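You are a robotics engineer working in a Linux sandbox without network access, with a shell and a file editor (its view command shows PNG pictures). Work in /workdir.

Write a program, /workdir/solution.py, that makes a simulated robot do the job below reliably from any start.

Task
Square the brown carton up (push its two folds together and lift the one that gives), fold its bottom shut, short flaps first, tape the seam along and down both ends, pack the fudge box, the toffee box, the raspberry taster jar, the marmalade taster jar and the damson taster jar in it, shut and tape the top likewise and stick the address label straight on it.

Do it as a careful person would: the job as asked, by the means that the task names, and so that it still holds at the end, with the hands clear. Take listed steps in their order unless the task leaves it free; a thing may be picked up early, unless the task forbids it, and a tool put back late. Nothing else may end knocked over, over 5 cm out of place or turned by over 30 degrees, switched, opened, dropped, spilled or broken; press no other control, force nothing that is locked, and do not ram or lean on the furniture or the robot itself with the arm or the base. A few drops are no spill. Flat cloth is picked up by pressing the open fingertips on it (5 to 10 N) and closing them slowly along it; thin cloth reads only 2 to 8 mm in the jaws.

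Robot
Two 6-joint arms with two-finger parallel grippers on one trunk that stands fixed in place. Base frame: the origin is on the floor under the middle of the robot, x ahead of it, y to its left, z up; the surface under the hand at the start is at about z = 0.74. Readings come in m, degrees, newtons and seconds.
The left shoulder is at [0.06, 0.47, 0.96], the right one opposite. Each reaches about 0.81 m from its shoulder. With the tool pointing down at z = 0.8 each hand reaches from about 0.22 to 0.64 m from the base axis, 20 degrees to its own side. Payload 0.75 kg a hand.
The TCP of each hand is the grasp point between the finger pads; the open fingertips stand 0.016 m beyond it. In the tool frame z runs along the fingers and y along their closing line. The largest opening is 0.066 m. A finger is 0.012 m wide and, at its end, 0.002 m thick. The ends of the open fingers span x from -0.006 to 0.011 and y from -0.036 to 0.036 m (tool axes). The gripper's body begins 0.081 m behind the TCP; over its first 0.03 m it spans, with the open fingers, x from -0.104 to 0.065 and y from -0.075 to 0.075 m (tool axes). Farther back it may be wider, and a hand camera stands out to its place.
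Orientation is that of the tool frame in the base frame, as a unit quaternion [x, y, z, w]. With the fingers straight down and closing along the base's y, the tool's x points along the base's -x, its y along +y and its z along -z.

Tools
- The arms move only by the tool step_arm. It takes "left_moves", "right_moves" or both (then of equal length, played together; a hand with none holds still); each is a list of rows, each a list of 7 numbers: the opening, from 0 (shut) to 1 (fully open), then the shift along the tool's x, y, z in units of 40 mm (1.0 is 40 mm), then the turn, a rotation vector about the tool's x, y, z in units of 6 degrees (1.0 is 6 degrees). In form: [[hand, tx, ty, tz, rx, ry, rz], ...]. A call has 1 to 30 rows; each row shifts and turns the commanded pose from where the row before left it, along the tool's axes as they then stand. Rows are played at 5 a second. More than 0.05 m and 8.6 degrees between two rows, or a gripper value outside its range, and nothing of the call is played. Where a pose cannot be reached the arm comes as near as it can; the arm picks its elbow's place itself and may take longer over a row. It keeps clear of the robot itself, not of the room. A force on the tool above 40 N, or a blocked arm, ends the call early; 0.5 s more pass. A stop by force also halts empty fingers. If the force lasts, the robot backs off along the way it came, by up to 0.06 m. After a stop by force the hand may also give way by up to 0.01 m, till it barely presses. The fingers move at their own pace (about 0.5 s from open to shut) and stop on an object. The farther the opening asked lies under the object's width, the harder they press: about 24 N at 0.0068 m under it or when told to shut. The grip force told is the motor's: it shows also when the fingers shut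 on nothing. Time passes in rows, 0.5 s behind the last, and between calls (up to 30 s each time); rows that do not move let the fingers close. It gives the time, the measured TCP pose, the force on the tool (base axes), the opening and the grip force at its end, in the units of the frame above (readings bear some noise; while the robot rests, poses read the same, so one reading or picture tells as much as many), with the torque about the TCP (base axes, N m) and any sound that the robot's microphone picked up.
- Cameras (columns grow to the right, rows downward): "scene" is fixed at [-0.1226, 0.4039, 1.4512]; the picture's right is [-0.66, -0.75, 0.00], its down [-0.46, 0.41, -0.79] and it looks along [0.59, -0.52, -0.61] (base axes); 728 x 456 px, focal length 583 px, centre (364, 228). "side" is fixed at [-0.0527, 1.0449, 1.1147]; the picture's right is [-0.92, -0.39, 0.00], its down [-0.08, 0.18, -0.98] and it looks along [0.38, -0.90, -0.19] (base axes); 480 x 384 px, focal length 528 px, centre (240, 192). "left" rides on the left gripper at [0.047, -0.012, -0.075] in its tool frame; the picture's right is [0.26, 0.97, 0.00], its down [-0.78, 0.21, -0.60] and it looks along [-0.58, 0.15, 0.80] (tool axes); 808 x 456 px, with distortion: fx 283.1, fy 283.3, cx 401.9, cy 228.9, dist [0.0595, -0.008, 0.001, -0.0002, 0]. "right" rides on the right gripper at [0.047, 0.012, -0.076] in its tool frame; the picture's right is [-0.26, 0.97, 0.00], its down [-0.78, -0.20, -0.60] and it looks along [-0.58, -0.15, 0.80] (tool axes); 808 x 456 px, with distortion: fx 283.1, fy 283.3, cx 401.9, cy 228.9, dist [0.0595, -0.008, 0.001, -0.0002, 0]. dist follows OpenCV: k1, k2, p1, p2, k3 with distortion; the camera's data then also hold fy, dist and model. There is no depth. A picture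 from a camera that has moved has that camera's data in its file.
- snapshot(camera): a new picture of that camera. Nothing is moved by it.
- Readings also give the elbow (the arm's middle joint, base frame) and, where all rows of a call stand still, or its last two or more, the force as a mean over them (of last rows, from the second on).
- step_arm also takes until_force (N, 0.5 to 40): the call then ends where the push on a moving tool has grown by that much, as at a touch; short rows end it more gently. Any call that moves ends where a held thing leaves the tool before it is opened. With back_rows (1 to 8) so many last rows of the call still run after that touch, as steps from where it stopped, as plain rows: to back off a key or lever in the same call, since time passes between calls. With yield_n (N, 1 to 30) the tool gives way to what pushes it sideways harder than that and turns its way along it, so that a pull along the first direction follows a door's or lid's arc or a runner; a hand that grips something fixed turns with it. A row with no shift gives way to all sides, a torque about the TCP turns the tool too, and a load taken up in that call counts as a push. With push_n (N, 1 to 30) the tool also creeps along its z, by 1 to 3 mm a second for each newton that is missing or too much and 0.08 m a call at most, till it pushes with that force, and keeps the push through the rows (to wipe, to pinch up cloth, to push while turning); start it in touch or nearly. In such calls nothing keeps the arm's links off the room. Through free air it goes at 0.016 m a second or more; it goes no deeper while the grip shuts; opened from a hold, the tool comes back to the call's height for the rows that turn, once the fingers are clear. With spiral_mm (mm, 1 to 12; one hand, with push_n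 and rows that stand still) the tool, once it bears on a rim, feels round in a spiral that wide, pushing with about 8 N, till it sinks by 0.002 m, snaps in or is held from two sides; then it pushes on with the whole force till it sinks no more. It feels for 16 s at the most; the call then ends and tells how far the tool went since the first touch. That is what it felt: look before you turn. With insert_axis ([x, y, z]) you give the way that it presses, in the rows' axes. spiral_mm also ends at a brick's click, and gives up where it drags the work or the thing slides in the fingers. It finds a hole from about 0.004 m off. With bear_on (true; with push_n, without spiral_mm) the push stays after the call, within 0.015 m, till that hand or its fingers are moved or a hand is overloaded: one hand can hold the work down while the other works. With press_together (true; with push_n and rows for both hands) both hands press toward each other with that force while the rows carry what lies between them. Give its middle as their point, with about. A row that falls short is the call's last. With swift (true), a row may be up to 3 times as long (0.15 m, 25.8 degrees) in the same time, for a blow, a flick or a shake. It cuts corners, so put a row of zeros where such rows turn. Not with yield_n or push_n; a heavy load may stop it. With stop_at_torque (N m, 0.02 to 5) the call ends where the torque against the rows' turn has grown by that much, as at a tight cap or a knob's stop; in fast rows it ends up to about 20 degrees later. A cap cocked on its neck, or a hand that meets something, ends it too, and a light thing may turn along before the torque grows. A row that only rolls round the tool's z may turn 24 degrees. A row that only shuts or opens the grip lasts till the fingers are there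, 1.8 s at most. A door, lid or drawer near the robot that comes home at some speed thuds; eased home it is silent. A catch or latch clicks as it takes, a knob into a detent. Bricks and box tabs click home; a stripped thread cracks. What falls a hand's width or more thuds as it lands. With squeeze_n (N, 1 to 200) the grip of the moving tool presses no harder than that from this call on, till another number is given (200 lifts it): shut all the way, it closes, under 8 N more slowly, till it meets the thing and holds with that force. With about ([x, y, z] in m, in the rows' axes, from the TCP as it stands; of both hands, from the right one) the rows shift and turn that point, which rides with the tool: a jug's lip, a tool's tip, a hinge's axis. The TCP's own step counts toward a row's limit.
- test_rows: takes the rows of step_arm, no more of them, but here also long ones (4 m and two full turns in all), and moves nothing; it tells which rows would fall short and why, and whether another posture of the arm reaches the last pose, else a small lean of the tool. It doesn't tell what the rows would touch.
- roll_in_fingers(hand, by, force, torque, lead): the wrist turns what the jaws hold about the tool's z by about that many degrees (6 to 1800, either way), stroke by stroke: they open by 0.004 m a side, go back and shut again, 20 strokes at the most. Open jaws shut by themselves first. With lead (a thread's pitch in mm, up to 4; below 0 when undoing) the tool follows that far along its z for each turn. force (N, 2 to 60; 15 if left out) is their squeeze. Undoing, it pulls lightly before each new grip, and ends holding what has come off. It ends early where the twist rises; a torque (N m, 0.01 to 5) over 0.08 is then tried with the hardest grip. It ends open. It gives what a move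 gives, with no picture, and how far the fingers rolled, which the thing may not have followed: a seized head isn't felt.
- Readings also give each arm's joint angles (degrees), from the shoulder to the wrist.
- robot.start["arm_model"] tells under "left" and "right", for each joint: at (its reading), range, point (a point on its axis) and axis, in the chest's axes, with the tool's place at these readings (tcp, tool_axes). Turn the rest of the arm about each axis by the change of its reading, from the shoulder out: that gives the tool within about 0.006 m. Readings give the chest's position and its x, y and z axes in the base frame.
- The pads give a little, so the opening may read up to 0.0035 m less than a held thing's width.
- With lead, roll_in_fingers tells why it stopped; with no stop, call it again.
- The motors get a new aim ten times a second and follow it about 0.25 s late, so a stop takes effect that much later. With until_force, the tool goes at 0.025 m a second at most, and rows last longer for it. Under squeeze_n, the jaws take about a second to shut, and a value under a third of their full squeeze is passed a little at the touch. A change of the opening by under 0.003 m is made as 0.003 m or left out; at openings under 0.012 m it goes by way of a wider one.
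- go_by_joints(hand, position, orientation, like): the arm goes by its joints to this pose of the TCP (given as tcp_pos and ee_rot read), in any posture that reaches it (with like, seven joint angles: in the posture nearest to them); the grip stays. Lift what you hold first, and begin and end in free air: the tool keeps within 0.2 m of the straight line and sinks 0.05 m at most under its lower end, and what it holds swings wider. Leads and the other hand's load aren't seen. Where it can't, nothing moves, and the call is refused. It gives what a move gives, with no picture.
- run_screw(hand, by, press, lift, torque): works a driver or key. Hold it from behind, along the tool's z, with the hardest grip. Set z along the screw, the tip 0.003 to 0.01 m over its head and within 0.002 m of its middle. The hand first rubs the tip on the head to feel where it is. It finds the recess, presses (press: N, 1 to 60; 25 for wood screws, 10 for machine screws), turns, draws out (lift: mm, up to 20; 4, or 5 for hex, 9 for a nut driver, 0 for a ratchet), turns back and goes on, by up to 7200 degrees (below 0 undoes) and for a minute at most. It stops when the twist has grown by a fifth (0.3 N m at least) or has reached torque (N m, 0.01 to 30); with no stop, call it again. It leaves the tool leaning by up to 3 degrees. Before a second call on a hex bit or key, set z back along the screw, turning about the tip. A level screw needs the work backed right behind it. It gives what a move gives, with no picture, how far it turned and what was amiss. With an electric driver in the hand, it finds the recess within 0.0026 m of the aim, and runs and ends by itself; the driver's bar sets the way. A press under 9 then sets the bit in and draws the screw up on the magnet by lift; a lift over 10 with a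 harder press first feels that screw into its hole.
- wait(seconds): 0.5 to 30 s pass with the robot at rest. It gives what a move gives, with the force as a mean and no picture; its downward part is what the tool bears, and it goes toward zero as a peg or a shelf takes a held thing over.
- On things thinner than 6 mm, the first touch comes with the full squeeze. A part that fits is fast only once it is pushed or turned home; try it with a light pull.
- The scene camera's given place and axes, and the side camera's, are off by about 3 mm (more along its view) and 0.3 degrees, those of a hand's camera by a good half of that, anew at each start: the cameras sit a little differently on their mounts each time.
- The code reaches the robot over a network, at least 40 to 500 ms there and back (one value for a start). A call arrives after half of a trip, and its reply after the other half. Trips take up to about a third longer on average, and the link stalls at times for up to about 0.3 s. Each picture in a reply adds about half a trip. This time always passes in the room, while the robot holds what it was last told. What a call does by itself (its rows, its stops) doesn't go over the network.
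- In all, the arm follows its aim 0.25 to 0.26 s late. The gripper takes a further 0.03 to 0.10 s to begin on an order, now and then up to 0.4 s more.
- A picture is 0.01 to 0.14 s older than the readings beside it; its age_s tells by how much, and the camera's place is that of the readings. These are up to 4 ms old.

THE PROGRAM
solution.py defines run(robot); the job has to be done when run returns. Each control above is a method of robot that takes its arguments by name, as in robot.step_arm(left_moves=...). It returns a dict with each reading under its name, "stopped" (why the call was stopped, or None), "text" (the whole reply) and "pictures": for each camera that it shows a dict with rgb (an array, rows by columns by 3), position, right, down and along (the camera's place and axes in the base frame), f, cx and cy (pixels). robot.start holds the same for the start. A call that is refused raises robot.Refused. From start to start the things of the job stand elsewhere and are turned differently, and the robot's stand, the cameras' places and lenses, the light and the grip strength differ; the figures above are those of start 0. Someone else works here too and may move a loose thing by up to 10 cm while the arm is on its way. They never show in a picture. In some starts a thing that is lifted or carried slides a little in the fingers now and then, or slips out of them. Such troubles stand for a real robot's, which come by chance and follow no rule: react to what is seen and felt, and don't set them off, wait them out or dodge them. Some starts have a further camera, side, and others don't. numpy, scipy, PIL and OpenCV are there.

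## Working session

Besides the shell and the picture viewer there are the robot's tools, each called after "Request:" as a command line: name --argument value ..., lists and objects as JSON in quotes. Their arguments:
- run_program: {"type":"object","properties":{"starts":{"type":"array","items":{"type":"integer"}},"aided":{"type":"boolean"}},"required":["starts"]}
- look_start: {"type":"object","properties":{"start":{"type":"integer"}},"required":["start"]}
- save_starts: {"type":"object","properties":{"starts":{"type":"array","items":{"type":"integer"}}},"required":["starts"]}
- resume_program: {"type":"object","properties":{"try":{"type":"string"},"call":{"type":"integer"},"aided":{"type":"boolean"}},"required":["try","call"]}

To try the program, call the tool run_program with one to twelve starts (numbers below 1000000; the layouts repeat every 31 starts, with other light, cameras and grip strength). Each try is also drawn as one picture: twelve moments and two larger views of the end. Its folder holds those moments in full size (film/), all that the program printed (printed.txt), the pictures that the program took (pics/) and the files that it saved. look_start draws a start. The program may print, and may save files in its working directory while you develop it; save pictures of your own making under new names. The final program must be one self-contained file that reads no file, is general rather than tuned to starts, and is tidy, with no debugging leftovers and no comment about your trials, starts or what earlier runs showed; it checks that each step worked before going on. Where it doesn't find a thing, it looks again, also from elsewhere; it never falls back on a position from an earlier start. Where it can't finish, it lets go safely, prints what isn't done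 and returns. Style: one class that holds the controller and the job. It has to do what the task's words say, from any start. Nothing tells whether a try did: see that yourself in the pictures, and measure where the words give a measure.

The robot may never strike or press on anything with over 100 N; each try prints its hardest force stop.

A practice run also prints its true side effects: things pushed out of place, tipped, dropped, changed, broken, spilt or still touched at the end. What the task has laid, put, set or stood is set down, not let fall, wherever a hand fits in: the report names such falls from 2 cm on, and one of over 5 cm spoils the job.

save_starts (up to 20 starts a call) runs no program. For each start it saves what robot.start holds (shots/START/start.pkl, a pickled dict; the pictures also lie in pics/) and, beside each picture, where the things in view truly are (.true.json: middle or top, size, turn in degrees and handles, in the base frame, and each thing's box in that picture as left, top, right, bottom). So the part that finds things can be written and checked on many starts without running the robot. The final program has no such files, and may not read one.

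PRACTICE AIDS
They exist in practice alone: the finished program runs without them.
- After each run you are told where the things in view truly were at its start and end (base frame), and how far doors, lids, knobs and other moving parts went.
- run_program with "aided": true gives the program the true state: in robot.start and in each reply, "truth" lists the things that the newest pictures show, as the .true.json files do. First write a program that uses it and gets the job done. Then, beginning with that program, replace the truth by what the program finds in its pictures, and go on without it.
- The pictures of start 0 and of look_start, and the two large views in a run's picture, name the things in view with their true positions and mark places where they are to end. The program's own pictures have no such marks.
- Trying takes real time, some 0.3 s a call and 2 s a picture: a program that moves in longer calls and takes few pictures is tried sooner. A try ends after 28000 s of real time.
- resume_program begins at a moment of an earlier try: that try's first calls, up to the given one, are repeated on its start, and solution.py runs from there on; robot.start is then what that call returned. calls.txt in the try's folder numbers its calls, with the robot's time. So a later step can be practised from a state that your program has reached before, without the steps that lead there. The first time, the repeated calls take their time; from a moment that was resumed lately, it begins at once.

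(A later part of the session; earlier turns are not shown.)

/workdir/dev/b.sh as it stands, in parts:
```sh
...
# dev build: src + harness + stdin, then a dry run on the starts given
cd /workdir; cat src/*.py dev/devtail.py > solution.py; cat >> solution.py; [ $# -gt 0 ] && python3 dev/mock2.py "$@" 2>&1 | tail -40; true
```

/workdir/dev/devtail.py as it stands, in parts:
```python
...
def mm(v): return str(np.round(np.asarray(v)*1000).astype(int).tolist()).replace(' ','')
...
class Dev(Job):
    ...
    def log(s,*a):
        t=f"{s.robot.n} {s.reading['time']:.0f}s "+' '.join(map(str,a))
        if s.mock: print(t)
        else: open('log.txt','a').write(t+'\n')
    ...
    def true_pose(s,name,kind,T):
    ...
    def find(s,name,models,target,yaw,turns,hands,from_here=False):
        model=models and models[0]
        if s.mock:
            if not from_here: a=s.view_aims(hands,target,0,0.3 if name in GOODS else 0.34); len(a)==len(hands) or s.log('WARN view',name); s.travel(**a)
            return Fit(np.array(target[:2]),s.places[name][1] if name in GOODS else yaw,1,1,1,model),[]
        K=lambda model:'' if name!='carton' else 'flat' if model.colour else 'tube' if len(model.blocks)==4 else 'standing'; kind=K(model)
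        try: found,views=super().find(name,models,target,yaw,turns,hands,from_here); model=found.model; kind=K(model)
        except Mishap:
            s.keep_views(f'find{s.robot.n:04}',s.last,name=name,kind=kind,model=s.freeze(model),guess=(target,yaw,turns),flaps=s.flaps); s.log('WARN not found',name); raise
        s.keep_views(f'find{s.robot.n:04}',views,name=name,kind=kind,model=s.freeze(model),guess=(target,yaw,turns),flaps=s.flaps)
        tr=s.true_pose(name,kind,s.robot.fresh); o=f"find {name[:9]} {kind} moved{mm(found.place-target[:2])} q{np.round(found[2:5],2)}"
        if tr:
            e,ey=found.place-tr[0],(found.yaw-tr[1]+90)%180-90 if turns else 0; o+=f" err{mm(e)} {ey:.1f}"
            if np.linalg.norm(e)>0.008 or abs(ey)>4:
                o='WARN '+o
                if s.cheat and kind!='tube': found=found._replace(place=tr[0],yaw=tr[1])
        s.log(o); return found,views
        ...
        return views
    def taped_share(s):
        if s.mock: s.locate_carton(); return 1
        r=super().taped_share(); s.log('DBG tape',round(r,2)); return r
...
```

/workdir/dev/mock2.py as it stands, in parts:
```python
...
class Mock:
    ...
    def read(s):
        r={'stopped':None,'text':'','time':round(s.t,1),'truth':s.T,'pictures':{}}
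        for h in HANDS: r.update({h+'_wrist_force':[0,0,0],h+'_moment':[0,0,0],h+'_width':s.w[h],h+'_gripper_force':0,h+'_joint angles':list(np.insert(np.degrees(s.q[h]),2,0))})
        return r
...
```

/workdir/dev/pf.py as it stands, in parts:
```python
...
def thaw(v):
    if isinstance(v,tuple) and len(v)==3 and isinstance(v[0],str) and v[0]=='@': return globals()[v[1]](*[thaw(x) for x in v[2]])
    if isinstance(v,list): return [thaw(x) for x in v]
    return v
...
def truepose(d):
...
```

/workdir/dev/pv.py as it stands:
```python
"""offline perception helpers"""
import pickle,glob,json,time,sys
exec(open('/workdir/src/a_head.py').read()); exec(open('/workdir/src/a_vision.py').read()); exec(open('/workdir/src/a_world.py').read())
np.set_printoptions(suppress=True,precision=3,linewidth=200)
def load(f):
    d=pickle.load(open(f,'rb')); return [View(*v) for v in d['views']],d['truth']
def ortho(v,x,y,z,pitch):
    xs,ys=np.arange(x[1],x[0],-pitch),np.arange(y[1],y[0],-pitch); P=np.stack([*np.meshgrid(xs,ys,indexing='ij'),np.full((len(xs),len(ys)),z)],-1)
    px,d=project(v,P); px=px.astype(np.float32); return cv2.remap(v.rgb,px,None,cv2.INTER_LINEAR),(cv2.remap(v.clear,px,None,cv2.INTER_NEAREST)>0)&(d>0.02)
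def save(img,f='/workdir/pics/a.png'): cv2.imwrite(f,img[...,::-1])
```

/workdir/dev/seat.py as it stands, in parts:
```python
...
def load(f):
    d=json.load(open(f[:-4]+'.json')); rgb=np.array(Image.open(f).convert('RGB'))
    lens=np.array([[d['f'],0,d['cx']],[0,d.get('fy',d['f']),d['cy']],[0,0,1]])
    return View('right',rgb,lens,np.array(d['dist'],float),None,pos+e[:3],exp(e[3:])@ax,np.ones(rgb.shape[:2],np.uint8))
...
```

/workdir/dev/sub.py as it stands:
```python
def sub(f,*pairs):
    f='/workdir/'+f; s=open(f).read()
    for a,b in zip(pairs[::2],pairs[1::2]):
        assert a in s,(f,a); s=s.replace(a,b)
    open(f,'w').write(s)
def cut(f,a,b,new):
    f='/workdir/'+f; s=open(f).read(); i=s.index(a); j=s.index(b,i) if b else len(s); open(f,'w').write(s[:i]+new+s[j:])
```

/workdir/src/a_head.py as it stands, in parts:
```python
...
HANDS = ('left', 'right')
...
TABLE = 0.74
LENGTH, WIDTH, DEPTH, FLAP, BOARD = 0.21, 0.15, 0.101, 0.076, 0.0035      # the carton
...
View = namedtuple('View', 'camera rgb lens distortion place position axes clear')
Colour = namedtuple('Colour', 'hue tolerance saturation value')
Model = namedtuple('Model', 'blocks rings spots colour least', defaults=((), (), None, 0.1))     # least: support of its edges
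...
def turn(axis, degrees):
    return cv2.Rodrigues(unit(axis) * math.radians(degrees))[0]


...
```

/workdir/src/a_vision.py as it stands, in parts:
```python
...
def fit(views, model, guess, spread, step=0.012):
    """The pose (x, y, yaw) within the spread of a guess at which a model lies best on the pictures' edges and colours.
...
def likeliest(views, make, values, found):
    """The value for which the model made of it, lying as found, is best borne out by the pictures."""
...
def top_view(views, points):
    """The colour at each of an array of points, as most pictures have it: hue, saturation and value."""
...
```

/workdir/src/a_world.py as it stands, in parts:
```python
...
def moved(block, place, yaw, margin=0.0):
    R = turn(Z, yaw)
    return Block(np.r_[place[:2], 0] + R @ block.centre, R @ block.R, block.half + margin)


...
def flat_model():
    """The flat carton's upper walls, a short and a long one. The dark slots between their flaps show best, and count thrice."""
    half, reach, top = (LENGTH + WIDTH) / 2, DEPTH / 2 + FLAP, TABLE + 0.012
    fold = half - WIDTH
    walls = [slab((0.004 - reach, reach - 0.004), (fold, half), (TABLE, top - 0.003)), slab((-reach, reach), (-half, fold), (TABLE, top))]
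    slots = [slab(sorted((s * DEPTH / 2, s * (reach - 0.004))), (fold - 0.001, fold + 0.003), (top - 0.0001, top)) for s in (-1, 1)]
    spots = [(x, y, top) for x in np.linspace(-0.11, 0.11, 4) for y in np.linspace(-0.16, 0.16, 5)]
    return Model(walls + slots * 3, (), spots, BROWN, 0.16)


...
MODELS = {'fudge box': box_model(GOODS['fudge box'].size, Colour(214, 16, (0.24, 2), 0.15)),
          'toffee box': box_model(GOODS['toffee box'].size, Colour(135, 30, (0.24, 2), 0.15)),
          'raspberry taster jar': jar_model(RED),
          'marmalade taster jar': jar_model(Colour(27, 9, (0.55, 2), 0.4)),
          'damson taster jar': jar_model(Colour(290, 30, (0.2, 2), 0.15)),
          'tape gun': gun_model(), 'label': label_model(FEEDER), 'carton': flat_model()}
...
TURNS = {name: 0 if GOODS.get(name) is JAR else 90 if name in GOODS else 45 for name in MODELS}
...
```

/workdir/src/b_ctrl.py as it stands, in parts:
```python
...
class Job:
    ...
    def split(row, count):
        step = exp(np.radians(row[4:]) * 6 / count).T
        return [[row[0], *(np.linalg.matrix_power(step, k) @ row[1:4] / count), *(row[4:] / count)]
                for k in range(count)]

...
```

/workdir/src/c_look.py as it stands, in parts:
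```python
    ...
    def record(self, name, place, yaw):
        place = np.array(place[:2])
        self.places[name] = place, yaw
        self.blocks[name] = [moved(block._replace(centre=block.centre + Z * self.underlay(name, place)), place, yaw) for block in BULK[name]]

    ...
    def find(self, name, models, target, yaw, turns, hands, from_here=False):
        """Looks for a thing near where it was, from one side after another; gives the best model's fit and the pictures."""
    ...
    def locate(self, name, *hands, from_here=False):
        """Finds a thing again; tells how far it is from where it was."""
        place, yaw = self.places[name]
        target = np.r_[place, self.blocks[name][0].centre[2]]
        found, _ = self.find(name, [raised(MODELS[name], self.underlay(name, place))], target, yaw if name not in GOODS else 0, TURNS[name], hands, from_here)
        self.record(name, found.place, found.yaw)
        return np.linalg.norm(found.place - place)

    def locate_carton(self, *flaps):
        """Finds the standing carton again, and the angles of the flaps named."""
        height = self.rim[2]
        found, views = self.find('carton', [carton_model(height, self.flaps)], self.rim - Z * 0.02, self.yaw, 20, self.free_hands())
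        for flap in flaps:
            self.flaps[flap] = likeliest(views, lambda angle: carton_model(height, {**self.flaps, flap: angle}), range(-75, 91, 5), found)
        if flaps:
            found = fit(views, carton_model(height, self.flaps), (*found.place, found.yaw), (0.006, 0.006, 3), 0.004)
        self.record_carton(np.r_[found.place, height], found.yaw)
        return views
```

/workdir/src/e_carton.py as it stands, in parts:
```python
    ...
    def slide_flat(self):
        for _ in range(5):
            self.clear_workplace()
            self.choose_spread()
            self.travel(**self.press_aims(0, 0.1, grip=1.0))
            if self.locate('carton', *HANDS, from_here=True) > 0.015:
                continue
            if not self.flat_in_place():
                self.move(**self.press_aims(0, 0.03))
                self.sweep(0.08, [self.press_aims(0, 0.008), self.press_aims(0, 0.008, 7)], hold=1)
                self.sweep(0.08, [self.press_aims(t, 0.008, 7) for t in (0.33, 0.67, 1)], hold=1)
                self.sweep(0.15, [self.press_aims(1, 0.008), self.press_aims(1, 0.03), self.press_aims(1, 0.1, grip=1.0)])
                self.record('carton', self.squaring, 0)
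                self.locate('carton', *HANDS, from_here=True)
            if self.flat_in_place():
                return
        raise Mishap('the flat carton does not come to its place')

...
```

```bash
cd /workdir && export OMP_NUM_THREADS=1 OPENBLAS_NUM_THREADS=1; python3 - <<'E'
exec(open('dev/sub.py').read())
sub('src/a_world.py',
'''    half, reach, top = (LENGTH + WIDTH) / 2, DEPTH / 2 + FLAP, TABLE + 0.012
''','''    half, reach, top = (LENGTH + WIDTH) / 2, DEPTH / 2 + FLAP, TABLE + 0.012
''')
sub('src/c_look.py',
'''    def locate_carton(self, *flaps):''','''    def locate_flat(self):
        """Likewise for the flat carton. Its long edges are easily taken for the table's grain; the ends of its slots are not."""
        (place, yaw), slots = self.places['carton'], MODELS['carton'].blocks[-2:]
        found, views = self.find('carton', [MODELS['carton']], np.r_[place, TABLE], yaw, TURNS['carton'], HANDS, from_here=True)
        shift = likeliest(views, lambda x: Model([moved(slot, (x, 0), 0) for slot in slots]), np.arange(-0.04, 0.041, 0.002), found)
        self.record('carton', found.place + turn(Z, found.yaw)[:2, 0] * shift, found.yaw)
        return np.linalg.norm(self.places['carton'][0] - place)

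    def locate_carton(self, *flaps):''')
sub('src/e_carton.py',"if self.locate('carton', *HANDS, from_here=True) > 0.015:","if self.locate_flat() > 0.015:","self.locate('carton', *HANDS, from_here=True)","self.locate_flat()")
sub('dev/devtail.py',"    def taped_share(s):","""    def locate_flat(s):
        if s.mock: return 0
        r=super().locate_flat(); tr=s.true_pose('carton','flat',s.robot.fresh); s.log('  flat',mm(s.places['carton'][0]),tr and 'err'+mm(s.places['carton'][0]-tr[0])); return r
    def taped_share(s):""","""            if np.linalg.norm(e)>0.008 or abs(ey)>4:""","""            if kind!='flat' and (np.linalg.norm(e)>0.008 or abs(ey)>4):""")
E
awk '$1>=425 && $1<=520' runs/076_start44/log.txt | cut -d' ' -f1,3- | cut -c1-210; cat src/h_turn.py
```

```text
428 rips 3 of 3
429 stretch 1 l[386,-27,920] b[-6,-4,3] r[268,-8,874] b[1,-2,-6] w22.7 | bb=90 bt=4 fb=90 lb=90 w=88 rb=90 c[314,-148,866] y-40 t90 RIP..RIP....RIP
435 seat [-1.6 10.8  0.8 -0.1 -1.8] 0.36
441 gun down l[396,-14,980] b[-4,-1,3] r[588,-361,730] b[-4,-2,-4] w21.8 | bb=90 fb=90 lb=90 w=88 rb=90 c[311,-152,866] y-40 t90 SNAP
446 find tape gun  moved[4,-1] q[0.41 0.99 1.09] err[3,2] 0.7
451 find carton standing moved[-5,2] q[0.2  0.   0.86] err[1,1] -0.8
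451 DBG tape 1.0
452 taped l[331,-1,1103] b[0,2,10] r[260,-201,1082] b[3,-1,-1] | bb=90 fb=90 ft=2 lb=90 w=88 rb=90 w=88 c[311,-152,866] y-40 t90 
452 CK 5
452 == stage 5 turn_upright
457 find carton standing moved[1,0] q[0.19 0.   0.86] err[2,1] -1.0
463 square on l[362,240,877] b[0,2,2] r[363,-61,875] b[-1,0,4] | bb=90 lb=90 w=88 rb=90 w=88 c[237,87,866] y-86 t90 
468 WARN find carton standing moved[-102,-2] q[0.18 0.   0.73] err[-54,-4] -0.0
471    ! left hand out of reach, approached as far as the arm can: row 3 (row 3: the arm would meet the robot's body; short by 0.006 m and 0.0 degrees)
472    ! left hand out of reach, approached as far as the arm can: row 1 (row 1: the arm would meet the robot's body; short by 0.005 m and 1.0 degrees)
473    ! left hand out of reach, approached as far as the arm can: row 1 (row 1: the arm would meet the robot's body; short by 0.007 m and 1.0 degrees)
476 clamped l[262,199,849] b[-10,-1,-3] r[273,-20,850] b[-5,-2,-4] | fb=90 lb=90 w=88 rb=90 w=88 c[241,90,867] y-86 t90 
478 aloft l[376,156,906] b[-6,-3,-4] r[371,-61,905] b[-1,-2,-3] | fb=90 lb=90 w=88 rb=90 w=88 c[347,51,923] y-91 t91 
480 rolled l[373,154,909] b[-3,0,-1] r[370,-64,906] b[0,1,2] | fb=90 lb=90 w=88 rb=90 w=88 c[399,47,889] y-91 t90 
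486 down l[371,109,817] b[-1,0,-3] r[375,-109,818] b[-5,0,-4] | fb=90 lb=90 w=88 rb=90 w=88 c[401,4,800] y-89 t90 
488 upright l[370,144,835] b[0,0,-1] r[372,-146,834] b[-2,1,0] | fb=90 lb=90 w=88 rb=90 w=88 c[401,3,792] y-89 t90 
488 CK 6
488 == stage 6 flare
493 find carton standing moved[-45,2] q[0.16 0.   1.16] err[1,0] -0.8
493   flaps {'left': 0, 'right': 0, 'far': 0, 'near': 0} [325,2,843] 0.2 {'rt': 0, 'lt': 0, 'bt': 1, 'ft': 0, 'rb': 90}
498 astride l[404,10,906] b[-2,-1,0] w40.0 r[247,-4,905] b[0,-1,1] w39.8 | bb=90 bt=1 w=88 w=88 c[401,3,792] y-89 t90 
500 bent flaps l[479,17,850] b[1,1,0] w40.1 r[177,-17,846] b[-7,3,4] w40.3 | bb=90 bt=-96 fb=90 ft=-91 w=88 c[402,2,792] y-89 t90 
507 find carton standing moved[0,0] q[0.27 0.   1.2 ] err[0,-1] 0.4
507   flaps {'left': 0, 'right': 0, 'far': -45, 'near': -50} [325,1,843] 0.4 {'rt': 0, 'lt': 0, 'bt': -50, 'ft': -47, 'rb': 90}
507 CK 7
507 == stage 7 pack
512 find carton standing moved[0,0] q[0.28 0.   1.2 ] err[0,-1] 0.4
516 find fudge box  moved[2,-1] q[0.35 0.66 1.22] err[1,0] -0.4

    # ---------------------------------------------------------------- turning the carton

    def square_on(self):
        """Turns the standing carton until its short walls face the hands, and pushes it to where it is turned over."""
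        wall, steep = self.rim - Z * 0.06, (56, 50)
        self.travel(**self.clamp_aims(wall + Z * 0.03, self.yaw, 0, steep, 0.04))
        self.move(0.08, **self.clamp_aims(wall, self.yaw, 0, steep, 0.012))
        self.sweep(0.08, [self.clamp_aims(wall, yaw, 0, steep, force=3) for yaw in (self.yaw, *np.linspace(self.yaw, 0, 6))], hold=1)
        wall[1] = self.turning[1]
        self.move(0.08, hold=1, **self.clamp_aims(wall, 0, 0, steep, force=3))
        self.sweep(0.08, [self.clamp_aims(wall, 0, 0, steep), self.clamp_aims(wall + Z * 0.02, 0, 0, steep, 0.04)])
        self.record_carton(wall + Z * 0.06, 0)
        self.mark('square on')

    def turn_over(self):
        """Clamps the taped carton by its short walls, rolls it in the air and sets it down for packing."""
        wall, yaw, high = self.rim - Z * 0.068, self.yaw, 0.905
        aloft, down = np.r_[PACKING + (self.turning - PACKING) / 2, high], np.r_[PACKING, TABLE + 0.071]
        self.travel(**self.clamp_aims(wall + Z * 0.02, yaw, 180, (-8, -8), 0.04))
        self.move(0.08, **self.clamp_aims(wall, yaw, 180, (-8, -8), 0.012))
        self.settle(*HANDS)
        self.sweep(0.04, [self.clamp_aims(wall, yaw, 180, (-8, -8), force=force) for force in (0, 11)], hold=1)
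        self.check_clamp()
        self.mark('clamped')
        self.sweep(0.08, [self.clamp_aims(wall + Z * 0.03, yaw, 180, (-4, -4), force=11), self.clamp_aims(aloft, 0, 180, force=11)])
        self.mark('aloft')
        self.sweep(0.08, [self.clamp_aims(aloft, 0, pitch, force=11) for pitch in (135, 90, 45, 0)])
        self.record_carton(np.r_[PACKING, UPRIGHT], 0, **UNFOLDED)
        self.keep_out = []
        self.mark('rolled')
        self.move(0.08, **self.clamp_aims(down + Z * 0.015, 0, 0, (6, 6), force=11))
        self.settle(*HANDS)
        self.move(0.03, hold=1, **self.clamp_aims(down, 0, 0, (8, 8), force=11))
        self.mark('down')
        self.sweep(0.05, [self.clamp_aims(down, 0, 0, (8, 8)), self.clamp_aims(down + Z * 0.02, 0, 0, (15, 15), 0.035)])
        self.mark('upright')

    def astride(self, angles, inner, force=0.0):
        """A hand astride each long flap; the pad of its inner finger bends it out, or that of the outer one in."""
        aims = {}
        for h, flap, angle in zip(HANDS, LONG, angles):
            R, out = self.tool(0, SIDE[h] * 33, -SIDE[h] * 90), turn(Z, self.yaw) @ FLAPS[flap][0]
            on_edge = angle > 0 if inner else angle < 0
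            point, normal = self.on_flap(flap, angle, FLAP if on_edge else 0.06, SIDE[h] * 0.018)
            point = point - normal * BOARD * inner + R[:, 2] * (FLAP - 0.06) * on_edge
            side = np.sign(R[:, 1] @ out) * (-1 if inner else 1)
            aims[h] = Aim(point - R @ [0.003, side * 0.6 * SPAN / 2, TIP], R, 0.6, normal * force * (1 if inner else -1))
        return aims

    def long_angles(self):
        return np.array([self.flaps[flap] for flap in LONG])

    def bend_flaps(self, goal, rest):
        """Bends both long flaps out (below zero) or in to the goal, from which they spring back to the rest."""
        now, out, sense = self.long_angles(), goal < 0, np.sign(goal)
        before = self.astride(now - sense * 13, out) if out else self.astride(now, out)
        before = {h: shifted(a, (a.p - self.rim) * [0.1, 0.1, 0] * (not out)) for h, a in before.items()}
        self.travel(**{h: shifted(aim, Z * 0.05) for h, aim in before.items()})
        self.move(0.08, **before)
        self.settle(*HANDS, within=0.003)
        self.mark('astride')
        steps = np.linspace(now, (goal, goal), 7)
        self.sweep(0.05, [self.astride(now, out), *[self.astride(angles, out, 4.5) for angles in steps[1:]]], hold=3)
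        self.mark('bent flaps')
        self.sweep(0.08, [self.astride([goal - sense * 12] * 2, out), self.astride([rest - sense * 13] * 2, out)])
        self.move(**{h: shifted(self.aim[h], Z * 0.05) for h in HANDS})
        self.record_carton(self.rim, self.yaw, **dict.fromkeys(LONG, rest))
        self.locate_carton(*LONG)

    def flare(self):
        """Folds both long flaps out of the hands' way."""
        self.locate_carton(*LONG)
        if self.long_angles().max() > -35:
            self.bend_flaps(-85, FLARED['far'])
        self.check(self.long_angles().max() <= -35, 'the flaps do not stay open')

    def raise_flaps(self):
        """Brings both long flaps upright."""
        if self.long_angles().max() > 15:
            self.bend_flaps(-24, 0)
        if self.long_angles().min() < -15:
            self.bend_flaps(22, 0)
        self.check(np.abs(self.long_angles()).max() <= 15, 'the flaps do not stand upright')

    def long_flaps(self, grip):
        return {h: self.pinch_aim(flap, 0, 0.055, SIDE[h] * 0.018, self.tool(0, SIDE[h] * 33, -SIDE[h] * 90), grip)
                for h, flap in zip(HANDS, LONG)}

    def shift_carton(self):
        """Brings the carton to where the gun reaches its seam."""
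        for tolerance in (1, 1, 1.5, 2):
            if np.linalg.norm(self.rim[:2] - TAPING) < 0.01 * tolerance and abs(self.yaw - TAPING_YAW) < 2 * tolerance:
                return
            self.draw_carton()
            self.locate_carton()
        raise Mishap('the carton does not come to its place')

    def draw_carton(self):
        """Draws it by its long flaps."""
        self.travel(**{h: shifted(aim, Z * 0.05) for h, aim in self.long_flaps(0.8).items()})
        self.settle(*HANDS, within=0.003)
        self.move(0.08, **self.long_flaps(0.8))
        start, first, poses = self.rim, self.yaw, []
        self.settle(*HANDS)
        self.move(hold=3, **self.long_flaps(0.0))
        self.mark('gripped')
        self.check(min(map(self.width, HANDS)) > 0.0012, 'a flap is not in the fingers')
        for t in np.linspace(0, 1, 7):
            self.rim, self.yaw = start + np.r_[TAPING - start[:2], 0] * t, first + (TAPING_YAW - first) * t
            poses.append(self.long_flaps(0.0))
        self.sweep(0.08, [{h: shifted(a, Z * 0.003) for h, a in pose.items()} for pose in poses] + poses[-1:])
        self.settle(*HANDS)
        self.move(hold=2, **self.long_flaps(0.6))
        self.move(**{h: shifted(self.aim[h], Z * 0.05) for h in HANDS})
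        self.record_carton(self.rim, self.yaw)
        self.mark('shifted')
```

```bash
cd /workdir && export OMP_NUM_THREADS=1; grep -h -A1 "square on" runs/07[456]*/log.txt | grep -v "^--" | awk '/square on/{printf "%s %s %s %s ",$5,$7,$(NF-2),$(NF-1)} /find/{print $6,$7,$8,$9,$10,$11,$12}' | sed 's/standing//'; python3 dev/pf.py -d runs/076_start44/find0468.views
```

```text
l[365,164,877] r[368,-141,878] c[273,11,866] y-88 moved[-16,-1] q[0.17 0. 0.94] err[0,-5] -1.0 
l[364,153,875] r[365,-149,876] c[268,2,866] y-88 moved[-21,3] q[0.2 0. 0.92] err[0,-3] -1.1 
l[367,232,876] r[366,-74,875] c[257,81,862] y-88 moved[-36,-2] q[0.19 0. 0.8 ] err[-2,-4] -1.5
l[365,156,883] r[368,-152,875] c[301,2,866] y-88 moved[13,8] q[0.18 0. 0.93] err[0,2] -0.7 
l[367,153,876] r[367,-149,878] c[253,-2,862] y-86 moved[-43,-2] q[0.2 0. 0.88] err[-2,-4] -0.7 
l[360,153,876] r[362,-152,879] c[259,-2,866] y-87 moved[-25,-3] q[0.2 0. 0.88] err[0,-4] 0.0 
l[371,152,876] r[372,-155,877] c[266,-2,866] y-87 moved[-27,-2] q[0.21 0. 0.9 ] err[2,-4] -1.6
l[360,243,876] r[361,-63,874] c[281,89,866] y-88 moved[-4,-2] q[0.19 0. 0.94] err[0,-3] -1.5 
l[365,152,876] r[366,-156,877] c[291,-1,866] y-87 moved[4,1] q[0.19 0. 0.97] err[2,-1] -1.5 
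l[365,153,875] r[364,-151,875] c[283,-1,866] y-87 moved[-6,3] q[0.18 0. 0.9 ] err[0,0] -0.7
l[358,201,876] r[358,-102,877] c[228,48,866] y-87 moved[-54,-3] q[0.17 0. 0.78] err[-1,-5] 0.1 
l[362,240,877] r[363,-61,875] c[237,87,866] y-86  moved[-102,-2] q[0.18 0. 0.73] err[-54,-4] -0.0
l[360,154,876] r[358,-150,877] c[254,1,866] y-88 moved[-29,2] q[0.18 0. 0.87] err[1,-2] -1.5 
l[367,153,875] r[366,-152,876] c[286,-2,866] y-88 moved[-6,-4] q[0.19 0. 0.95] err[-1,-5] 0.5 
l[361,152,877] r[361,-153,875] c[299,-2,866] y-88 moved[13,-4] q[0.22 0. 0.92] err[0,-4] 0.7 
s/076_start44/find0468.views carton standing [0.26  0.088] 3.9 [0.18 0.   0.73] [-54.  -4.] -0.0 [array([0.15, 0.24]), array([0.13, 0.22]), array([0.23, 0.28])]
```

View /workdir/pics/a.png

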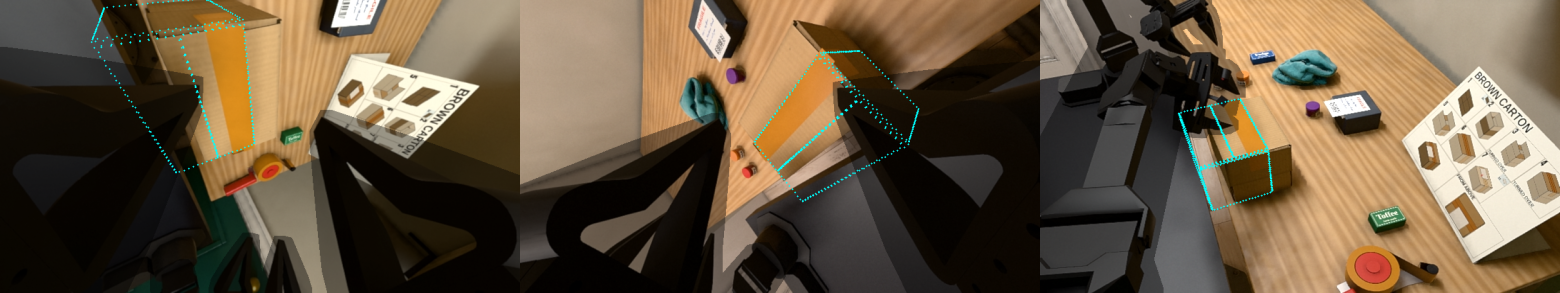

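```bash
cd /workdir && cat src/g_tape.py src/f_shut.py
```

```text
    # ---------------------------------------------------------------- taping

    def hold_gun(self, twist=0.0):
        self.gun_axes, origin = gun_in_hand(np.r_[twist, self.seat[1:]])
        self.contact['right'], self.load['right'] = origin + self.gun_axes @ ROLLER, origin + GUN @ self.gun_axes.T

    def see_gun(self):
        """Measures by the hand's own camera how the gun lies in the fingers; tells whether it can be used so."""
        self.check_gun()
        (view,), (p, R) = self.pictures('right'), self.pose('right')
        view = view._replace(position=R.T @ (view.position - p), axes=R.T @ view.axes, clear=np.ones_like(view.clear))
        model, doubt = raised(MODELS['tape gun'], -GUN_MIDDLE), np.array([5, 0, 1, 100, 5]) * 1e-4
        fits = [refine([view], model, gun_in_hand, np.array([0, droop, slide, 0, 0.0]), (16, 8, 3), doubt)
                for droop in (0, 8) for slide in (-8, 0, 8)]
        self.seat, edges = max(fits, key=lambda pair: pair[1])
        self.debug('seat', self.seat.round(1), round(edges, 2))
        self.hold_gun()
        return edges > 0.15 and -6 < self.seat[1] < 14 and self.seat[2] > -20

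    def check_gun(self):
        self.check(0.019 < self.width('right') < 0.029, 'the tape gun is not in the fingers')

    def over_gun(self, up, grip):
        """The hand above the gun's place. It tilts as it rises, or its wrist would come straight."""
        home = self.gun_home
        return Aim(home.p + Z * up, turn(np.cross(Z, home.p - shoulder('right')), -up * 130) @ home.R, grip)

    @staticmethod
    def gun_grasp(place, yaw):
        tool = frame([sin(GUN_TILT), 0, -cos(GUN_TILT)], x=X)
        grasps = [Aim(np.r_[place, GUN_MIDDLE] + turn(Z, yaw) @ HANDLE, turn(Z, yaw + askew) @ tool, 0.9) for askew in (0, -3, 3, -6, -9, 6)]
        return max(grasps, key=lambda aim: min(6, leeway(inverse('right', aim.p, aim.R))))

    def take_gun(self):
        for _ in range(4):
            for up in (0.07, 0.035):
                self.gun_home = self.gun_grasp(*self.places['tape gun'])
                self.travel(right=self.over_gun(up, 1.0))
                if self.locate('tape gun', 'right', from_here=True) > 0.012:
                    break
            else:
                break
        self.gun_home, self.gun_place = self.gun_grasp(*self.places['tape gun']), self.gun_place or self.places['tape gun']
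        self.travel(right=self.over_gun(0.035, 0.9))
        self.move(0.08, right=self.gun_home)
        self.settle('right')
        self.grip('right', 0)
        self.check_gun()
        self.held['right'], self.gun_width, self.seat = 'tape gun', self.width('right'), np.zeros(5)
        self.hold_gun()
        self.move(0.08, right=self.over_gun(0.08, 0.0))
        self.mark('gun taken')

    def gun_aim(self, along, up, lean):
        """The roller's middle over the seam; a positive lean points the nose along it."""
        R = turn(Z, self.yaw) @ turn(X, lean) @ np.column_stack([-Z, -Y, -X]) @ self.gun_axes.T
        return Aim(self.on_carton(along, 0, up) - R @ self.contact['right'], R, 0.0)

    def dab(self, stretch, harder):
        """Presses the roller on place after place; rolled under load, the gun would slip.

        It still twists a little, and prises the jaws apart by as much."""
        normal, across = self.way(np.sign(stretch.along), 0, 0) if stretch.along else -Z, self.way(0, 1, 0)
        press, sense, sunk, aside = self.way(stretch.along, 0, -stretch.down) * harder, -1 if stretch.along < 0 else 1, 0.0, 0.0
        for place in stretch.places:
            for _ in range(3):
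                aim = shifted(self.gun_aim(*place), normal * sunk + across * aside, push=press / 12)
                self.move(0.05, hold=2, right=[aim, aim, aim._replace(push=press)])
                self.note(place)
                self.check_gun()
                meant = aim.p + aim.R @ self.contact['right'] - across * aside
                self.hold_gun(sense * 6.5 * max(0.0, (self.width('right') - self.gun_width) * 1000 - 0.1) ** 0.72)
                astray = self.point('right', self.contact['right']) - meant
                sunk, aside = np.clip(sunk + astray @ normal, -0.015, 0.01), np.clip(aside - astray @ across / 2, -0.012, 0.012)
                self.move(right=aim)
                if abs(astray @ normal) < 0.004 and abs(astray[2]) < 0.009:
                    break
        self.move(0.05, right=shifted(self.aim['right'], -normal * 0.008, push=(0, 0, 0)))

    def tape_stretch(self, stretch):
        """Dabs until the tape has been heard to come off the roll as often as it should."""
        self.move(0.05, right=[self.gun_aim(*place) for place in stretch.way])
        for harder in (1, 1.15, 1.3):
            self.check(self.see_gun(), 'the tape gun has slipped in the fingers')
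            self.move(0.05, right=self.gun_aim(*stretch.way[-1]))
            self.settle('right')
            self.rips = 0
            self.dab(stretch, harder)
            self.debug('rips', self.rips, 'of', stretch.rips)
            if self.rips >= stretch.rips - (harder > 1.2):
                return
        self.return_gun()
        raise Mishap('the tape does not stick')

    def hold_flaps(self, aim):
        self.held['left'], self.weight = 'flaps', aim
        self.move(0.08, left=aim)

    def beside_seam(self, force=0.0):
        return self.push_aim('far', 90, 0.02, 0.03, self.tool(32, 10, 0), 0.0, force)

    def step_aside(self):
        """The left hand leaves the seam, which the tape now holds, and steadies the carton by its far flap."""
        left, beside = self.weight._replace(push=(0, 0, 0)), self.beside_seam()
        self.move(left=[left, shifted(left, self.way(0.03, 0, 0.04)), shifted(left, self.way(0.03, 0.08, 0.04)), shifted(beside, Z * 0.04), beside])
        self.hold_flaps(self.beside_seam(10))

    def tape_on(self):
        """Tapes the stretches that are left: up the first end, along the top and down the last end."""
        self.hold_flaps(self.weight)
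        if self.held['right'] and not self.see_gun():
            self.return_gun()
        if not self.held['right']:
            self.take_gun()
            self.check(self.see_gun(), 'the tape gun has slipped in the fingers')
        along, up, lean = self.untaped[0].way[0]
        self.travel(right=self.gun_aim(along, up + 0.025 * (up > 0), lean))
        while self.untaped:
            if len(self.untaped) == 2 and self.weight.grip:
                self.step_aside()
            self.tape_stretch(self.untaped[0])
            self.mark(f'stretch {len(self.untaped)}')
            self.untaped.pop(0)

    def return_gun(self):
        """Lays the gun down where it was; its nose touches first, and it turns level in the fingers."""
        if not self.held['right']:
            self.take_gun()
        self.gun_home = self.gun_grasp(*self.gun_place)
        self.travel(right=self.over_gun(0.08, 0.0))
        self.see_gun()
        slid = self.gun_home.R @ self.gun_axes @ X * self.seat[2] / 1000 * [1, 1, 0]
        self.move(0.08, right=shifted(self.over_gun(0.04, 0.0), slid))
        self.settle('right')
        self.move(0.03, right=shifted(self.gun_home, slid, grip=0.0), hold=2)
        self.mark('gun down')
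        self.let_go('right', 0.8)
        self.record('tape gun', *self.gun_place)
        self.move(0.08, right=self.over_gun(0.07, 1.0))
        self.check(self.locate('tape gun', 'right', from_here=True) < 0.03, 'the tape gun is not in its place')

    def tape(self):
        try:
            self.attempt(self.tape_on, 4)
            self.move(0.08, right=[self.gun_aim(*place) for place in ((END + 0.02, -0.02, -50), (END + 0.035, 0.04, -15), (0.1, 0.08, 0))])
            self.hold_gun()
        finally:
            self.held['left'] = None
        left = self.weight._replace(push=(0, 0, 0))
        self.move(left=[left, shifted(left, self.way(0, 0.02, 0.06))])

    def taped_share(self):
        """How much of the seam the tape is seen to cover; its colour is deeper than the board's."""
        views = self.locate_carton()
        points = [[self.on_carton(along, across, 0.002) for along in np.linspace(-0.095, 0.095, 12)] for across in (-0.01, 0.01, -0.05, 0.05)]
        saturation = top_view(views, np.array(points))[1]
        return np.mean(saturation[:2].min(0) - saturation[2:].max(0) > 0.1)

    def seal(self):
        """Folds the upper flaps shut, unless tape holds them already, and tapes what is left of the seam."""
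        if self.held['right']:
            self.return_gun()
        share = self.taped_share() if self.flaps['far'] == 90 else 0
        if share < 0.15:
            self.locate_carton(*LONG)
            self.shut()
            self.untaped, self.weight = list(STRETCHES), self.aim['left']
            self.mark('seal')
        elif self.untaped or share < 0.7:
            self.travel(left=shifted(self.beside_seam(), Z * 0.04))
            self.untaped, self.weight = self.untaped or list(STRETCHES), self.beside_seam(10)
        if self.untaped:
            self.tape()
        self.attempt(self.return_gun)
        self.check(self.taped_share() >= 0.7, 'the tape does not cover the seam')
        self.mark('taped')

    # ---------------------------------------------------------------- folding the flaps shut

    def shut_short_flaps(self):
        """Both are bent well past level; then the right hand's open fingers hold the two down."""
        def both(angle, force=0.0):
            lean = np.interp(angle, [0, 90, 135], [35, 32, 19])
            return {h: self.push_aim(h, angle, 0.046, 0, self.tool(-5, SIDE[h] * lean, 0), 0.0, force) for h in HANDS}
        self.travel(**{h: shifted(aim, Z * 0.05) for h, aim in both(-25).items()})
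        self.sweep(0.1, [both(-25), both(-12)])
        self.settle(*HANDS)
        self.mark('at short flaps')
        self.sweep(0.05, [both(0), *[both(angle, 5) for angle in range(15, 91, 15)]])
        self.mark('short')
        self.sweep(0.05, [both(angle, 5) for angle in (105, 120, 131)], hold=2)
        self.mark('short2')
        self.sweep(0.08, [both(110, 2), both(85), both(60)])
        self.mark('short3')
        R = self.tool(10, -10, 0)
        hold = Aim(self.on_carton(0.007, 0.01, -0.018) - R @ [0.003, 0, TIP], R, 1.0)
        self.move(left=shifted(self.aim['left'], self.way(0.07, 0, 0.03)), right=shifted(hold, Z * 0.05))
        self.settle('right')
        self.move(0.05, right=[hold._replace(push=-Z * 2), hold._replace(push=-Z * 6)])
        self.record_carton(self.rim, self.yaw, left=90, right=90)
        self.mark('handed over')
        self.check(0 < self.behind('right')[2] + 0.006 < 0.022, 'the short flaps have not come down')

    def shut_near_flap(self, crease, lean):
        """The left hand breaks the crease with a pinch; the right one takes over and presses the flap down.

        It bears down all the while, or the carton would tip away."""
        aside = self.way(0.06, 0, 0.015)

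        def pinch(angle, grip, force=0):
            return self.pinch_aim('near', angle, 0.054, 0.073, self.tool(0, lean, 90), grip, -Z * force)

        def push(angle, force=0, down=0):
            aim = self.push_aim('near', angle, 0.06, -0.025, self.tool(np.interp(angle, [30, 90], [-42, -22]), -20, -80), 0.0, force)
            return aim._replace(push=aim.push - Z * down)
        self.travel(left=shifted(pinch(0, 0.8), aside))
        self.move(0.08, left=pinch(0, 0.8))
        self.settle('left')
        self.grip('left', 0)
        self.mark('pinched')
        self.check(self.width('left') > 0.0012, 'the flap is not in the fingers')
        self.move(0.05, left=[pinch(a, 0, 4) for a in np.linspace(0, crease, 7)[1:]])
        self.mark('creased')
        right = self.aim['right']._replace(push=(0, 0, 0))
        self.move(0.1, right=[shifted(right, Z * 0.02), shifted(right, Z * 0.1), shifted(push(crease - 6), Z * 0.05), push(crease - 14)])
        self.move(0.05, hold=1, right=[push(crease - 2), push(crease, 4, 4)], left=[self.aim['left'], pinch(crease, 0)])
        self.mark('taken over')
        self.grip('left', 0.2)
        self.move(0.1, left=shifted(pinch(crease, 0.2), aside))
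        self.move(0.05, hold=1, right=[push(crease + 10, 5, 4), push(75, 6, 4), push(90, 16)])
        self.record_carton(self.rim, self.yaw, near=90)
        self.mark('near shut')
        self.check_shut('right')

    def check_shut(self, hand):
        """A fingertip that has pressed a flap shut rests on it at the height of the rim."""
        behind = self.behind(hand)
        self.check(abs(behind[2] - 0.002) < 0.008 and np.linalg.norm(behind) < 0.015, 'a flap has not come down')

    def shut_far_flap(self):
        """The left hand draws the last flap in and ends astride the seam."""
        def pull(angle, radius, force=0, down=0):
            aim = self.pull_aim('far', angle, radius, 0.06, self.tool(max(0, -angle) * 0.4, 25, -90), force)
            return aim._replace(push=aim.push - Z * down)
        self.travel(left=shifted(pull(-18, 0.056), Z * 0.05))
        self.move(0.08, left=pull(-15, 0.056))
        self.mark('at far')
        self.move(0.05, left=[pull(0, 0.056), pull(15, 0.054, 6, 4), pull(45, 0.05, 7, 3), pull(70, 0.047, 8), pull(90, 0.042, 12)])
        self.move(0.08, left=self.aim['left']._replace(push=-Z * 16),
                  right=shifted(self.aim['right'], self.way(-0.04, -0.04, 0.07), push=(0, 0, 0)))
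        self.record_carton(self.rim, self.yaw, far=90)
        self.mark('shut')
        self.check_shut('left')

    def shut(self):
        self.raise_flaps()
        self.shift_carton()
        self.shut_short_flaps()
        self.shut_near_flap(*((40, 60) if self.packed else (54, 70)))
        self.shut_far_flap()
```

```bash
cd /workdir && cat src/j_label.py; sed -n 80,100p src/a_head.py
```

```text
    # ---------------------------------------------------------------- the label

    @staticmethod
    def label_aim(bend, yaw, grip, swing, side):
        """The left hand on the label's near third, which it turns up; `bend` is where that third ends."""
        along = turn(Z, yaw) @ frame([cos(30), 0, -sin(30)], x=Y)
        R = along @ turn(Y, swing) @ np.diag([side, side, 1])
        return Aim(bend - along[:, 2] * 0.018 - R @ [0.003, 0, TIP], R, grip)

    def peel_aims(self, swing, side):
        """Before the label, at it, and drawing it off."""
        place, yaw = self.places['label']
        along = turn(Z, yaw) @ X
        at = self.label_aim(np.r_[place, FEEDER - 0.003] - along * LABEL[0] / 6, yaw, 0.55, swing, side)
        return [shifted(at, Z * 0.05 - along * 0.045), shifted(at, Z * 0.004 - along * 0.03), at,
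                *(shifted(at, Z * up - along * back, grip=0.0) for back, up in ((0.02, 0.02), (0.05, 0.06), (0.07, 0.11)))]

    def lay_aims(self, swing, side):
        """The hanging label comes down on the far flap, then sinks flat about its far edge; the last two aims draw the hand back."""
        free, slopes = LABEL[0] * 2 / 3, np.linspace(47, 0, 5)
        bends = [self.on_carton(free * cos(slope) - LABEL[0] / 2, 0.036, 0.003 + free * sin(slope)) for slope in slopes]
        aims = [self.label_aim(bend, self.yaw - 90, 0.0, swing, side) for bend in (bends[0] + Z * 0.04, *bends)]
        return [*aims, *(shifted(aims[-1], -aims[-1].R[:, 2] * back, grip=0.25) for back in ([0.055, 0.055, 0.03], 0.085))]

    def label_ease(self, swing, side):
        ease = min(self.ease('left', self.peel_aims(swing, side), self.obstacles('label')),
                   self.ease('left', self.lay_aims(swing, side), self.obstacles('carton')), 0.7)
        return ease - abs(swing) / 250 + side / 20

    def make_room(self):
        """Pushes the carton away from the label as far as the left hand needs to take that."""
        rim, options = self.rim, []
        for way in (0, 0.03, 0.05, 0.07):
            self.record_carton(rim - self.way(0, way, 0), self.yaw)
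            options += [(self.label_ease(*swing) - way * 3, way) for swing in SWINGS]
        self.record_carton(rim, self.yaw)
        way, touch = max(options)[1], self.push_aim('far', 0, -0.03, 0, self.tool(25, 20, 0), 1.0)
        if way:
            self.travel(left=shifted(touch, self.way(0, 0.02, 0.06)))
            self.move(0.06, hold=1, left=[shifted(touch, self.way(0, 0.015, 0)), touch, shifted(touch, -self.way(0, way, 0), push=-self.way(0, 4, 0))])
            self.move(left=[shifted(touch, self.way(0, 0.02 - way, up)) for up in (0, 0.06)])
            self.record_carton(rim - self.way(0, way, 0), self.yaw)
            self.locate_carton()
            self.debug('DBG nudged', way)

    def label_press(self, along, force=0.0, up=0.0):
        R = self.tool(0, -15, 90)
        return Aim(self.on_carton(along, 0.036, 0.002 + up) - R @ [0.003, 0, TIP], R, 0.7, -Z * force)

    def take_label(self):
        self.locate('label', 'left')
        self.locate_carton()
        self.make_room()
        self.swing = max(SWINGS, key=lambda swing: self.label_ease(*swing))
        self.debug('swing', *self.swing, round(self.label_ease(*self.swing), 2))
        above, before, at, *peel = self.peel_aims(*self.swing)
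        self.travel(left=above)
        self.move(0.08, left=before)
        self.settle('left')
        self.move(0.05, left=at)
        self.settle('left')
        self.mark('at label')
        self.grip('left', 0)
        self.held['left'], self.load['left'] = 'address label', shell((-0.04, 0.04), (-0.03, 0.03), (TIP, 0.11), 0.04)
        self.move(0.04, left=peel)
        self.mark('peeled')

    def lay_label(self):
        """The right hand presses two thirds of the label down before the left one lets the last third go."""
        above, *laying, back, away = self.lay_aims(*self.swing)
        self.travel(left=above)
        self.settle('left')
        self.move(0.04, left=laying)
        self.settle('left')
        self.load['left'], self.labelled = np.empty((0, 3)), True
        self.mark('laid')
        self.travel(right=self.label_press(-0.038, up=0.04))
        self.press_label(-0.038, -0.005)
        self.let_go('left', 0.25)
        self.move(0.03, left=back)
        self.move(0.08, left=away)
        self.travel(left=self.rest_aim('left')._replace(grip=0.25))

    def press_label(self, *places):
        """Stamps on the label at each place along it, and stays on the last."""
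        for along in places:
            here = self.aim['right']._replace(push=(0, 0, 0))
            self.move(0.05, hold=2, right=[here, shifted(here, Z * 0.013), *(self.label_press(along, *how) for how in ((0, 0.013), (), (8,)))])

    def stick_label(self):
        if self.labelled:
            self.locate_carton()
            self.travel(right=self.label_press(-0.038, up=0.04))
            self.press_label(-0.038, -0.005)
        else:
            if not self.held['left']:
                self.take_label()
            self.lay_label()
        self.press_label(0.04)
        self.move(0.08, right=[self.label_press(0.04), self.label_press(0.04, up=0.06)])
        self.mark('labelled')
        self.check_label()

    def check_label(self):
        self.locate_carton()
        middle, self.labelled = self.on_carton(0, 0.036, 0.002), False
        found, _ = self.find('address label', [label_model(middle[2])], middle, self.yaw - 90, 25, HANDS, from_here=True)
        self.debug('DBG label', np.round(turn(Z, self.yaw)[:2, :2].T @ (found.place - middle[:2]) * 1000), round(found.yaw - self.yaw + 90, 1))
        if abs(found.yaw - self.yaw + 90) > 8 or np.linalg.norm(found.place - middle[:2]) > 0.03:
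            print('The label is on, but it does not sit straight.')
Colour = namedtuple('Colour', 'hue tolerance saturation value')
Model = namedtuple('Model', 'blocks rings spots colour least', defaults=((), (), None, 0.1))     # least: support of its edges
Fit = namedtuple('Fit', 'place yaw edges tint shown model')
Grasp = namedtuple('Grasp', 'ease hand aim heading tilt')
EDGE = 0.03     # the slope in a picture's log brightness, a pixel, that counts as half an edge


def unit(v):
    v = np.asarray(v, float)
    return v / np.linalg.norm(v)


def turn(axis, degrees):
    return cv2.Rodrigues(unit(axis) * math.radians(degrees))[0]


def exp(vector):
    return cv2.Rodrigues(np.asarray(vector, float))[0]


def log(R):
```

```bash
cd /workdir && export OMP_NUM_THREADS=1 OPENBLAS_NUM_THREADS=1; cat > /tmp/o.py <<'E'
__name__='x'
exec(open('/workdir/dev/pf.py').read())
k=0
for f in sorted(glob.glob('runs/07[56]*/find*.views')):
    if int(f[-10:-6])<300: continue
    d=pickle.load(open(f,'rb'))
    if d['kind']!='standing' or d['flaps']['far']!=90: continue
    k+=1
    if k%2!=int(sys.argv[1]): continue
    V=[View(*v) for v in d['views']]; tr=truepose(d); t,y,tu=d['guess']; m=thaw(d['model']); z=t[2]+0.02
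    if not tr: continue
    o=f[5:-6]; R=turn(Z,tr[1])
    for ac in (0,0.055):
        P=np.array([[np.r_[tr[0],z+0.003]+R@[s*ac,a,0] for a in np.linspace(-0.09,0.09,8) for s in(-1,1)]])
        S=[]
        for v in V:
            h,s_,val=top_view([v],P); ok=val>0.1
            if ok.any(): S.append((np.median(h[ok]),np.median(s_[ok])))
        S=np.array(S); o+=f" {S[:,0].min():.0f} {S[:,0].max():.0f} {S[:,1].min():.2f} {S[:,1].max():.2f}"
    M=m._replace(spots=[(0,y_,z+0.003) for y_ in np.linspace(-0.09,0.09,10)],colour=Colour(34,12,(0.66,2),0.2))
    F=fit(V,M,(*t[:2],y),(0.11,0.11,tu)); e=(F.place-tr[0])*1000
    print(o,f" {e[0]:.1f} {e[1]:.1f} {F.yaw-tr[1]:.1f} {F.edges:.2f} {F.tint:.2f}",flush=True)
E
(timeout 500 python3 /tmp/o.py 0 > /tmp/o1 & timeout 500 python3 /tmp/o.py 1 > /tmp/o2; wait); grep 44/find0468 /tmp/o1 /tmp/o2; cat /tmp/o1 /tmp/o2 | python3 -c "
import sys,numpy as np
np.set_printoptions(suppress=True,precision=2,linewidth=200)
A=np.array([list(map(float,l.split()[1:])) for l in sys.stdin]); print(len(A)); print(np.percentile(A,[0,5,25,50,75,95,100],axis=0))"
```

```text
/tmp/o1:076_start44/find0468 32 35 0.80 0.87 31 35 0.44 0.48  -0.5 -5.9 -0.2 0.14 0.99
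96
[[  29.     32.      0.05    0.39   30.     32.      0.31    0.41   -5.5  -119.6   -11.4     0.01    0.52]
 [  31.     33.      0.39    0.48   30.     32.      0.34    0.42   -3.17   -9.55   -1.52    0.06    0.83]
 [  32.     35.      0.71    0.82   31.     34.      0.4     0.45   -0.23   -3.9    -0.9     0.18    0.93]
 [  33.     35.      0.77    0.85   32.     35.      0.44    0.48    1.7    -2.6    -0.1     0.2     0.95]
 [  34.     37.      0.8     0.87   33.     37.      0.46    0.5     2.9    -1.38    0.7     0.21    0.99]
 [  35.     41.      0.84    0.9    35.     42.      0.5     0.53    4.1     0.3     3.77    0.23    1.  ]
 [  35.    147.      0.85    0.92   36.     42.      0.53    0.58  191.1   144.8    43.4     0.24    1.  ]]
```

```bash
cd /workdir && cat /tmp/o1 /tmp/o2 | awk '{ if ($10*$10+$11*$11>64 || $14<0.8 || $13<0.15) print }' | sort; grep -h -E "^(7[0-9][0-9]|8[0-9][0-9]|9[0-9][0-9]) .*(standing|WARN)" runs/075_start25/log.txt | tail -8 | cut -c1-150
```

```text
075_start24/find1058 31 32 0.59 0.67 31 33 0.40 0.45  -5.5 -5.3 4.3 0.07 0.96
075_start25/find0954 29 38 0.40 0.43 31 36 0.39 0.46  -2.6 -13.2 5.8 0.07 0.97
075_start25/find0972 34 36 0.35 0.45 31 36 0.39 0.46  -4.5 -9.1 3.6 0.06 0.93
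075_start3/find0351 33 34 0.45 0.57 33 33 0.53 0.53  120.2 144.8 43.4 0.02 0.72
075_start3/find0366 33 33 0.46 0.46 32 34 0.48 0.58  191.1 -31.5 -11.4 0.01 0.76
075_start3/find0376 33 34 0.56 0.57 32 34 0.50 0.53  1.7 -119.6 37.7 0.01 0.52
075_start5/find0953 34 45 0.42 0.48 30 35 0.31 0.49  -4.2 -5.5 1.3 0.09 0.92
075_start9/find0997 31 33 0.47 0.61 33 35 0.45 0.48  -2.8 -6.2 3.1 0.11 0.94
076_start33/find0947 32 41 0.34 0.56 30 32 0.45 0.50  -2.3 -10.9 2.6 0.04 0.98
076_start34/find0953 34 43 0.43 0.56 32 36 0.39 0.43  -2.9 -7.7 3.4 0.07 0.93
076_start43/find0954 34 41 0.07 0.47 33 38 0.42 0.46  -1.4 -6.7 1.3 0.15 0.77
076_start44/find0468 32 35 0.80 0.87 31 35 0.44 0.48  -0.5 -5.9 -0.2 0.14 0.99
076_start50/find0984 33 48 0.05 0.63 34 38 0.41 0.45  -3.4 -8.3 4.4 0.06 0.94
076_start59/find0947 33 39 0.45 0.54 35 42 0.34 0.43  -3.1 -7.0 3.0 0.10 0.95
076_start68/find0920 33 147 0.36 0.39 32 33 0.40 0.42  -4.0 -12.1 1.8 0.03 0.97
911 1630s find carton standing moved[0,0] q[0.19 0.   0.91] err[0,0] 0.1
940 1707s WARN recover laid stopped in row 4 (left hand): the force on the tool passed its limit at 60 N (the readings are from after the stop); the c
949 1720s WARN find label  moved[126,-48] q[0.19 0.67 1.43] err[369,10] 57.0
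954 1726s find carton standing moved[-14,64] q[0.24 0.   0.75] err[-1,0] -0.1
954 1726s WARN recover laid the left hand cannot reach [ 0.654 -0.018  0.879]
967 1744s WARN find label  moved[180,-147] q[0.19 0.92 1.01] err[549,-137] 37.8
972 1750s find carton standing moved[1,-1] q[0.24 0.   0.95] err[0,-1] 0.3
972 1750s WARN failed 9 laid the left hand cannot reach [ 0.831 -0.134  0.879] @ ['attempt', 'stick_label', 'travel', 'solve']
```

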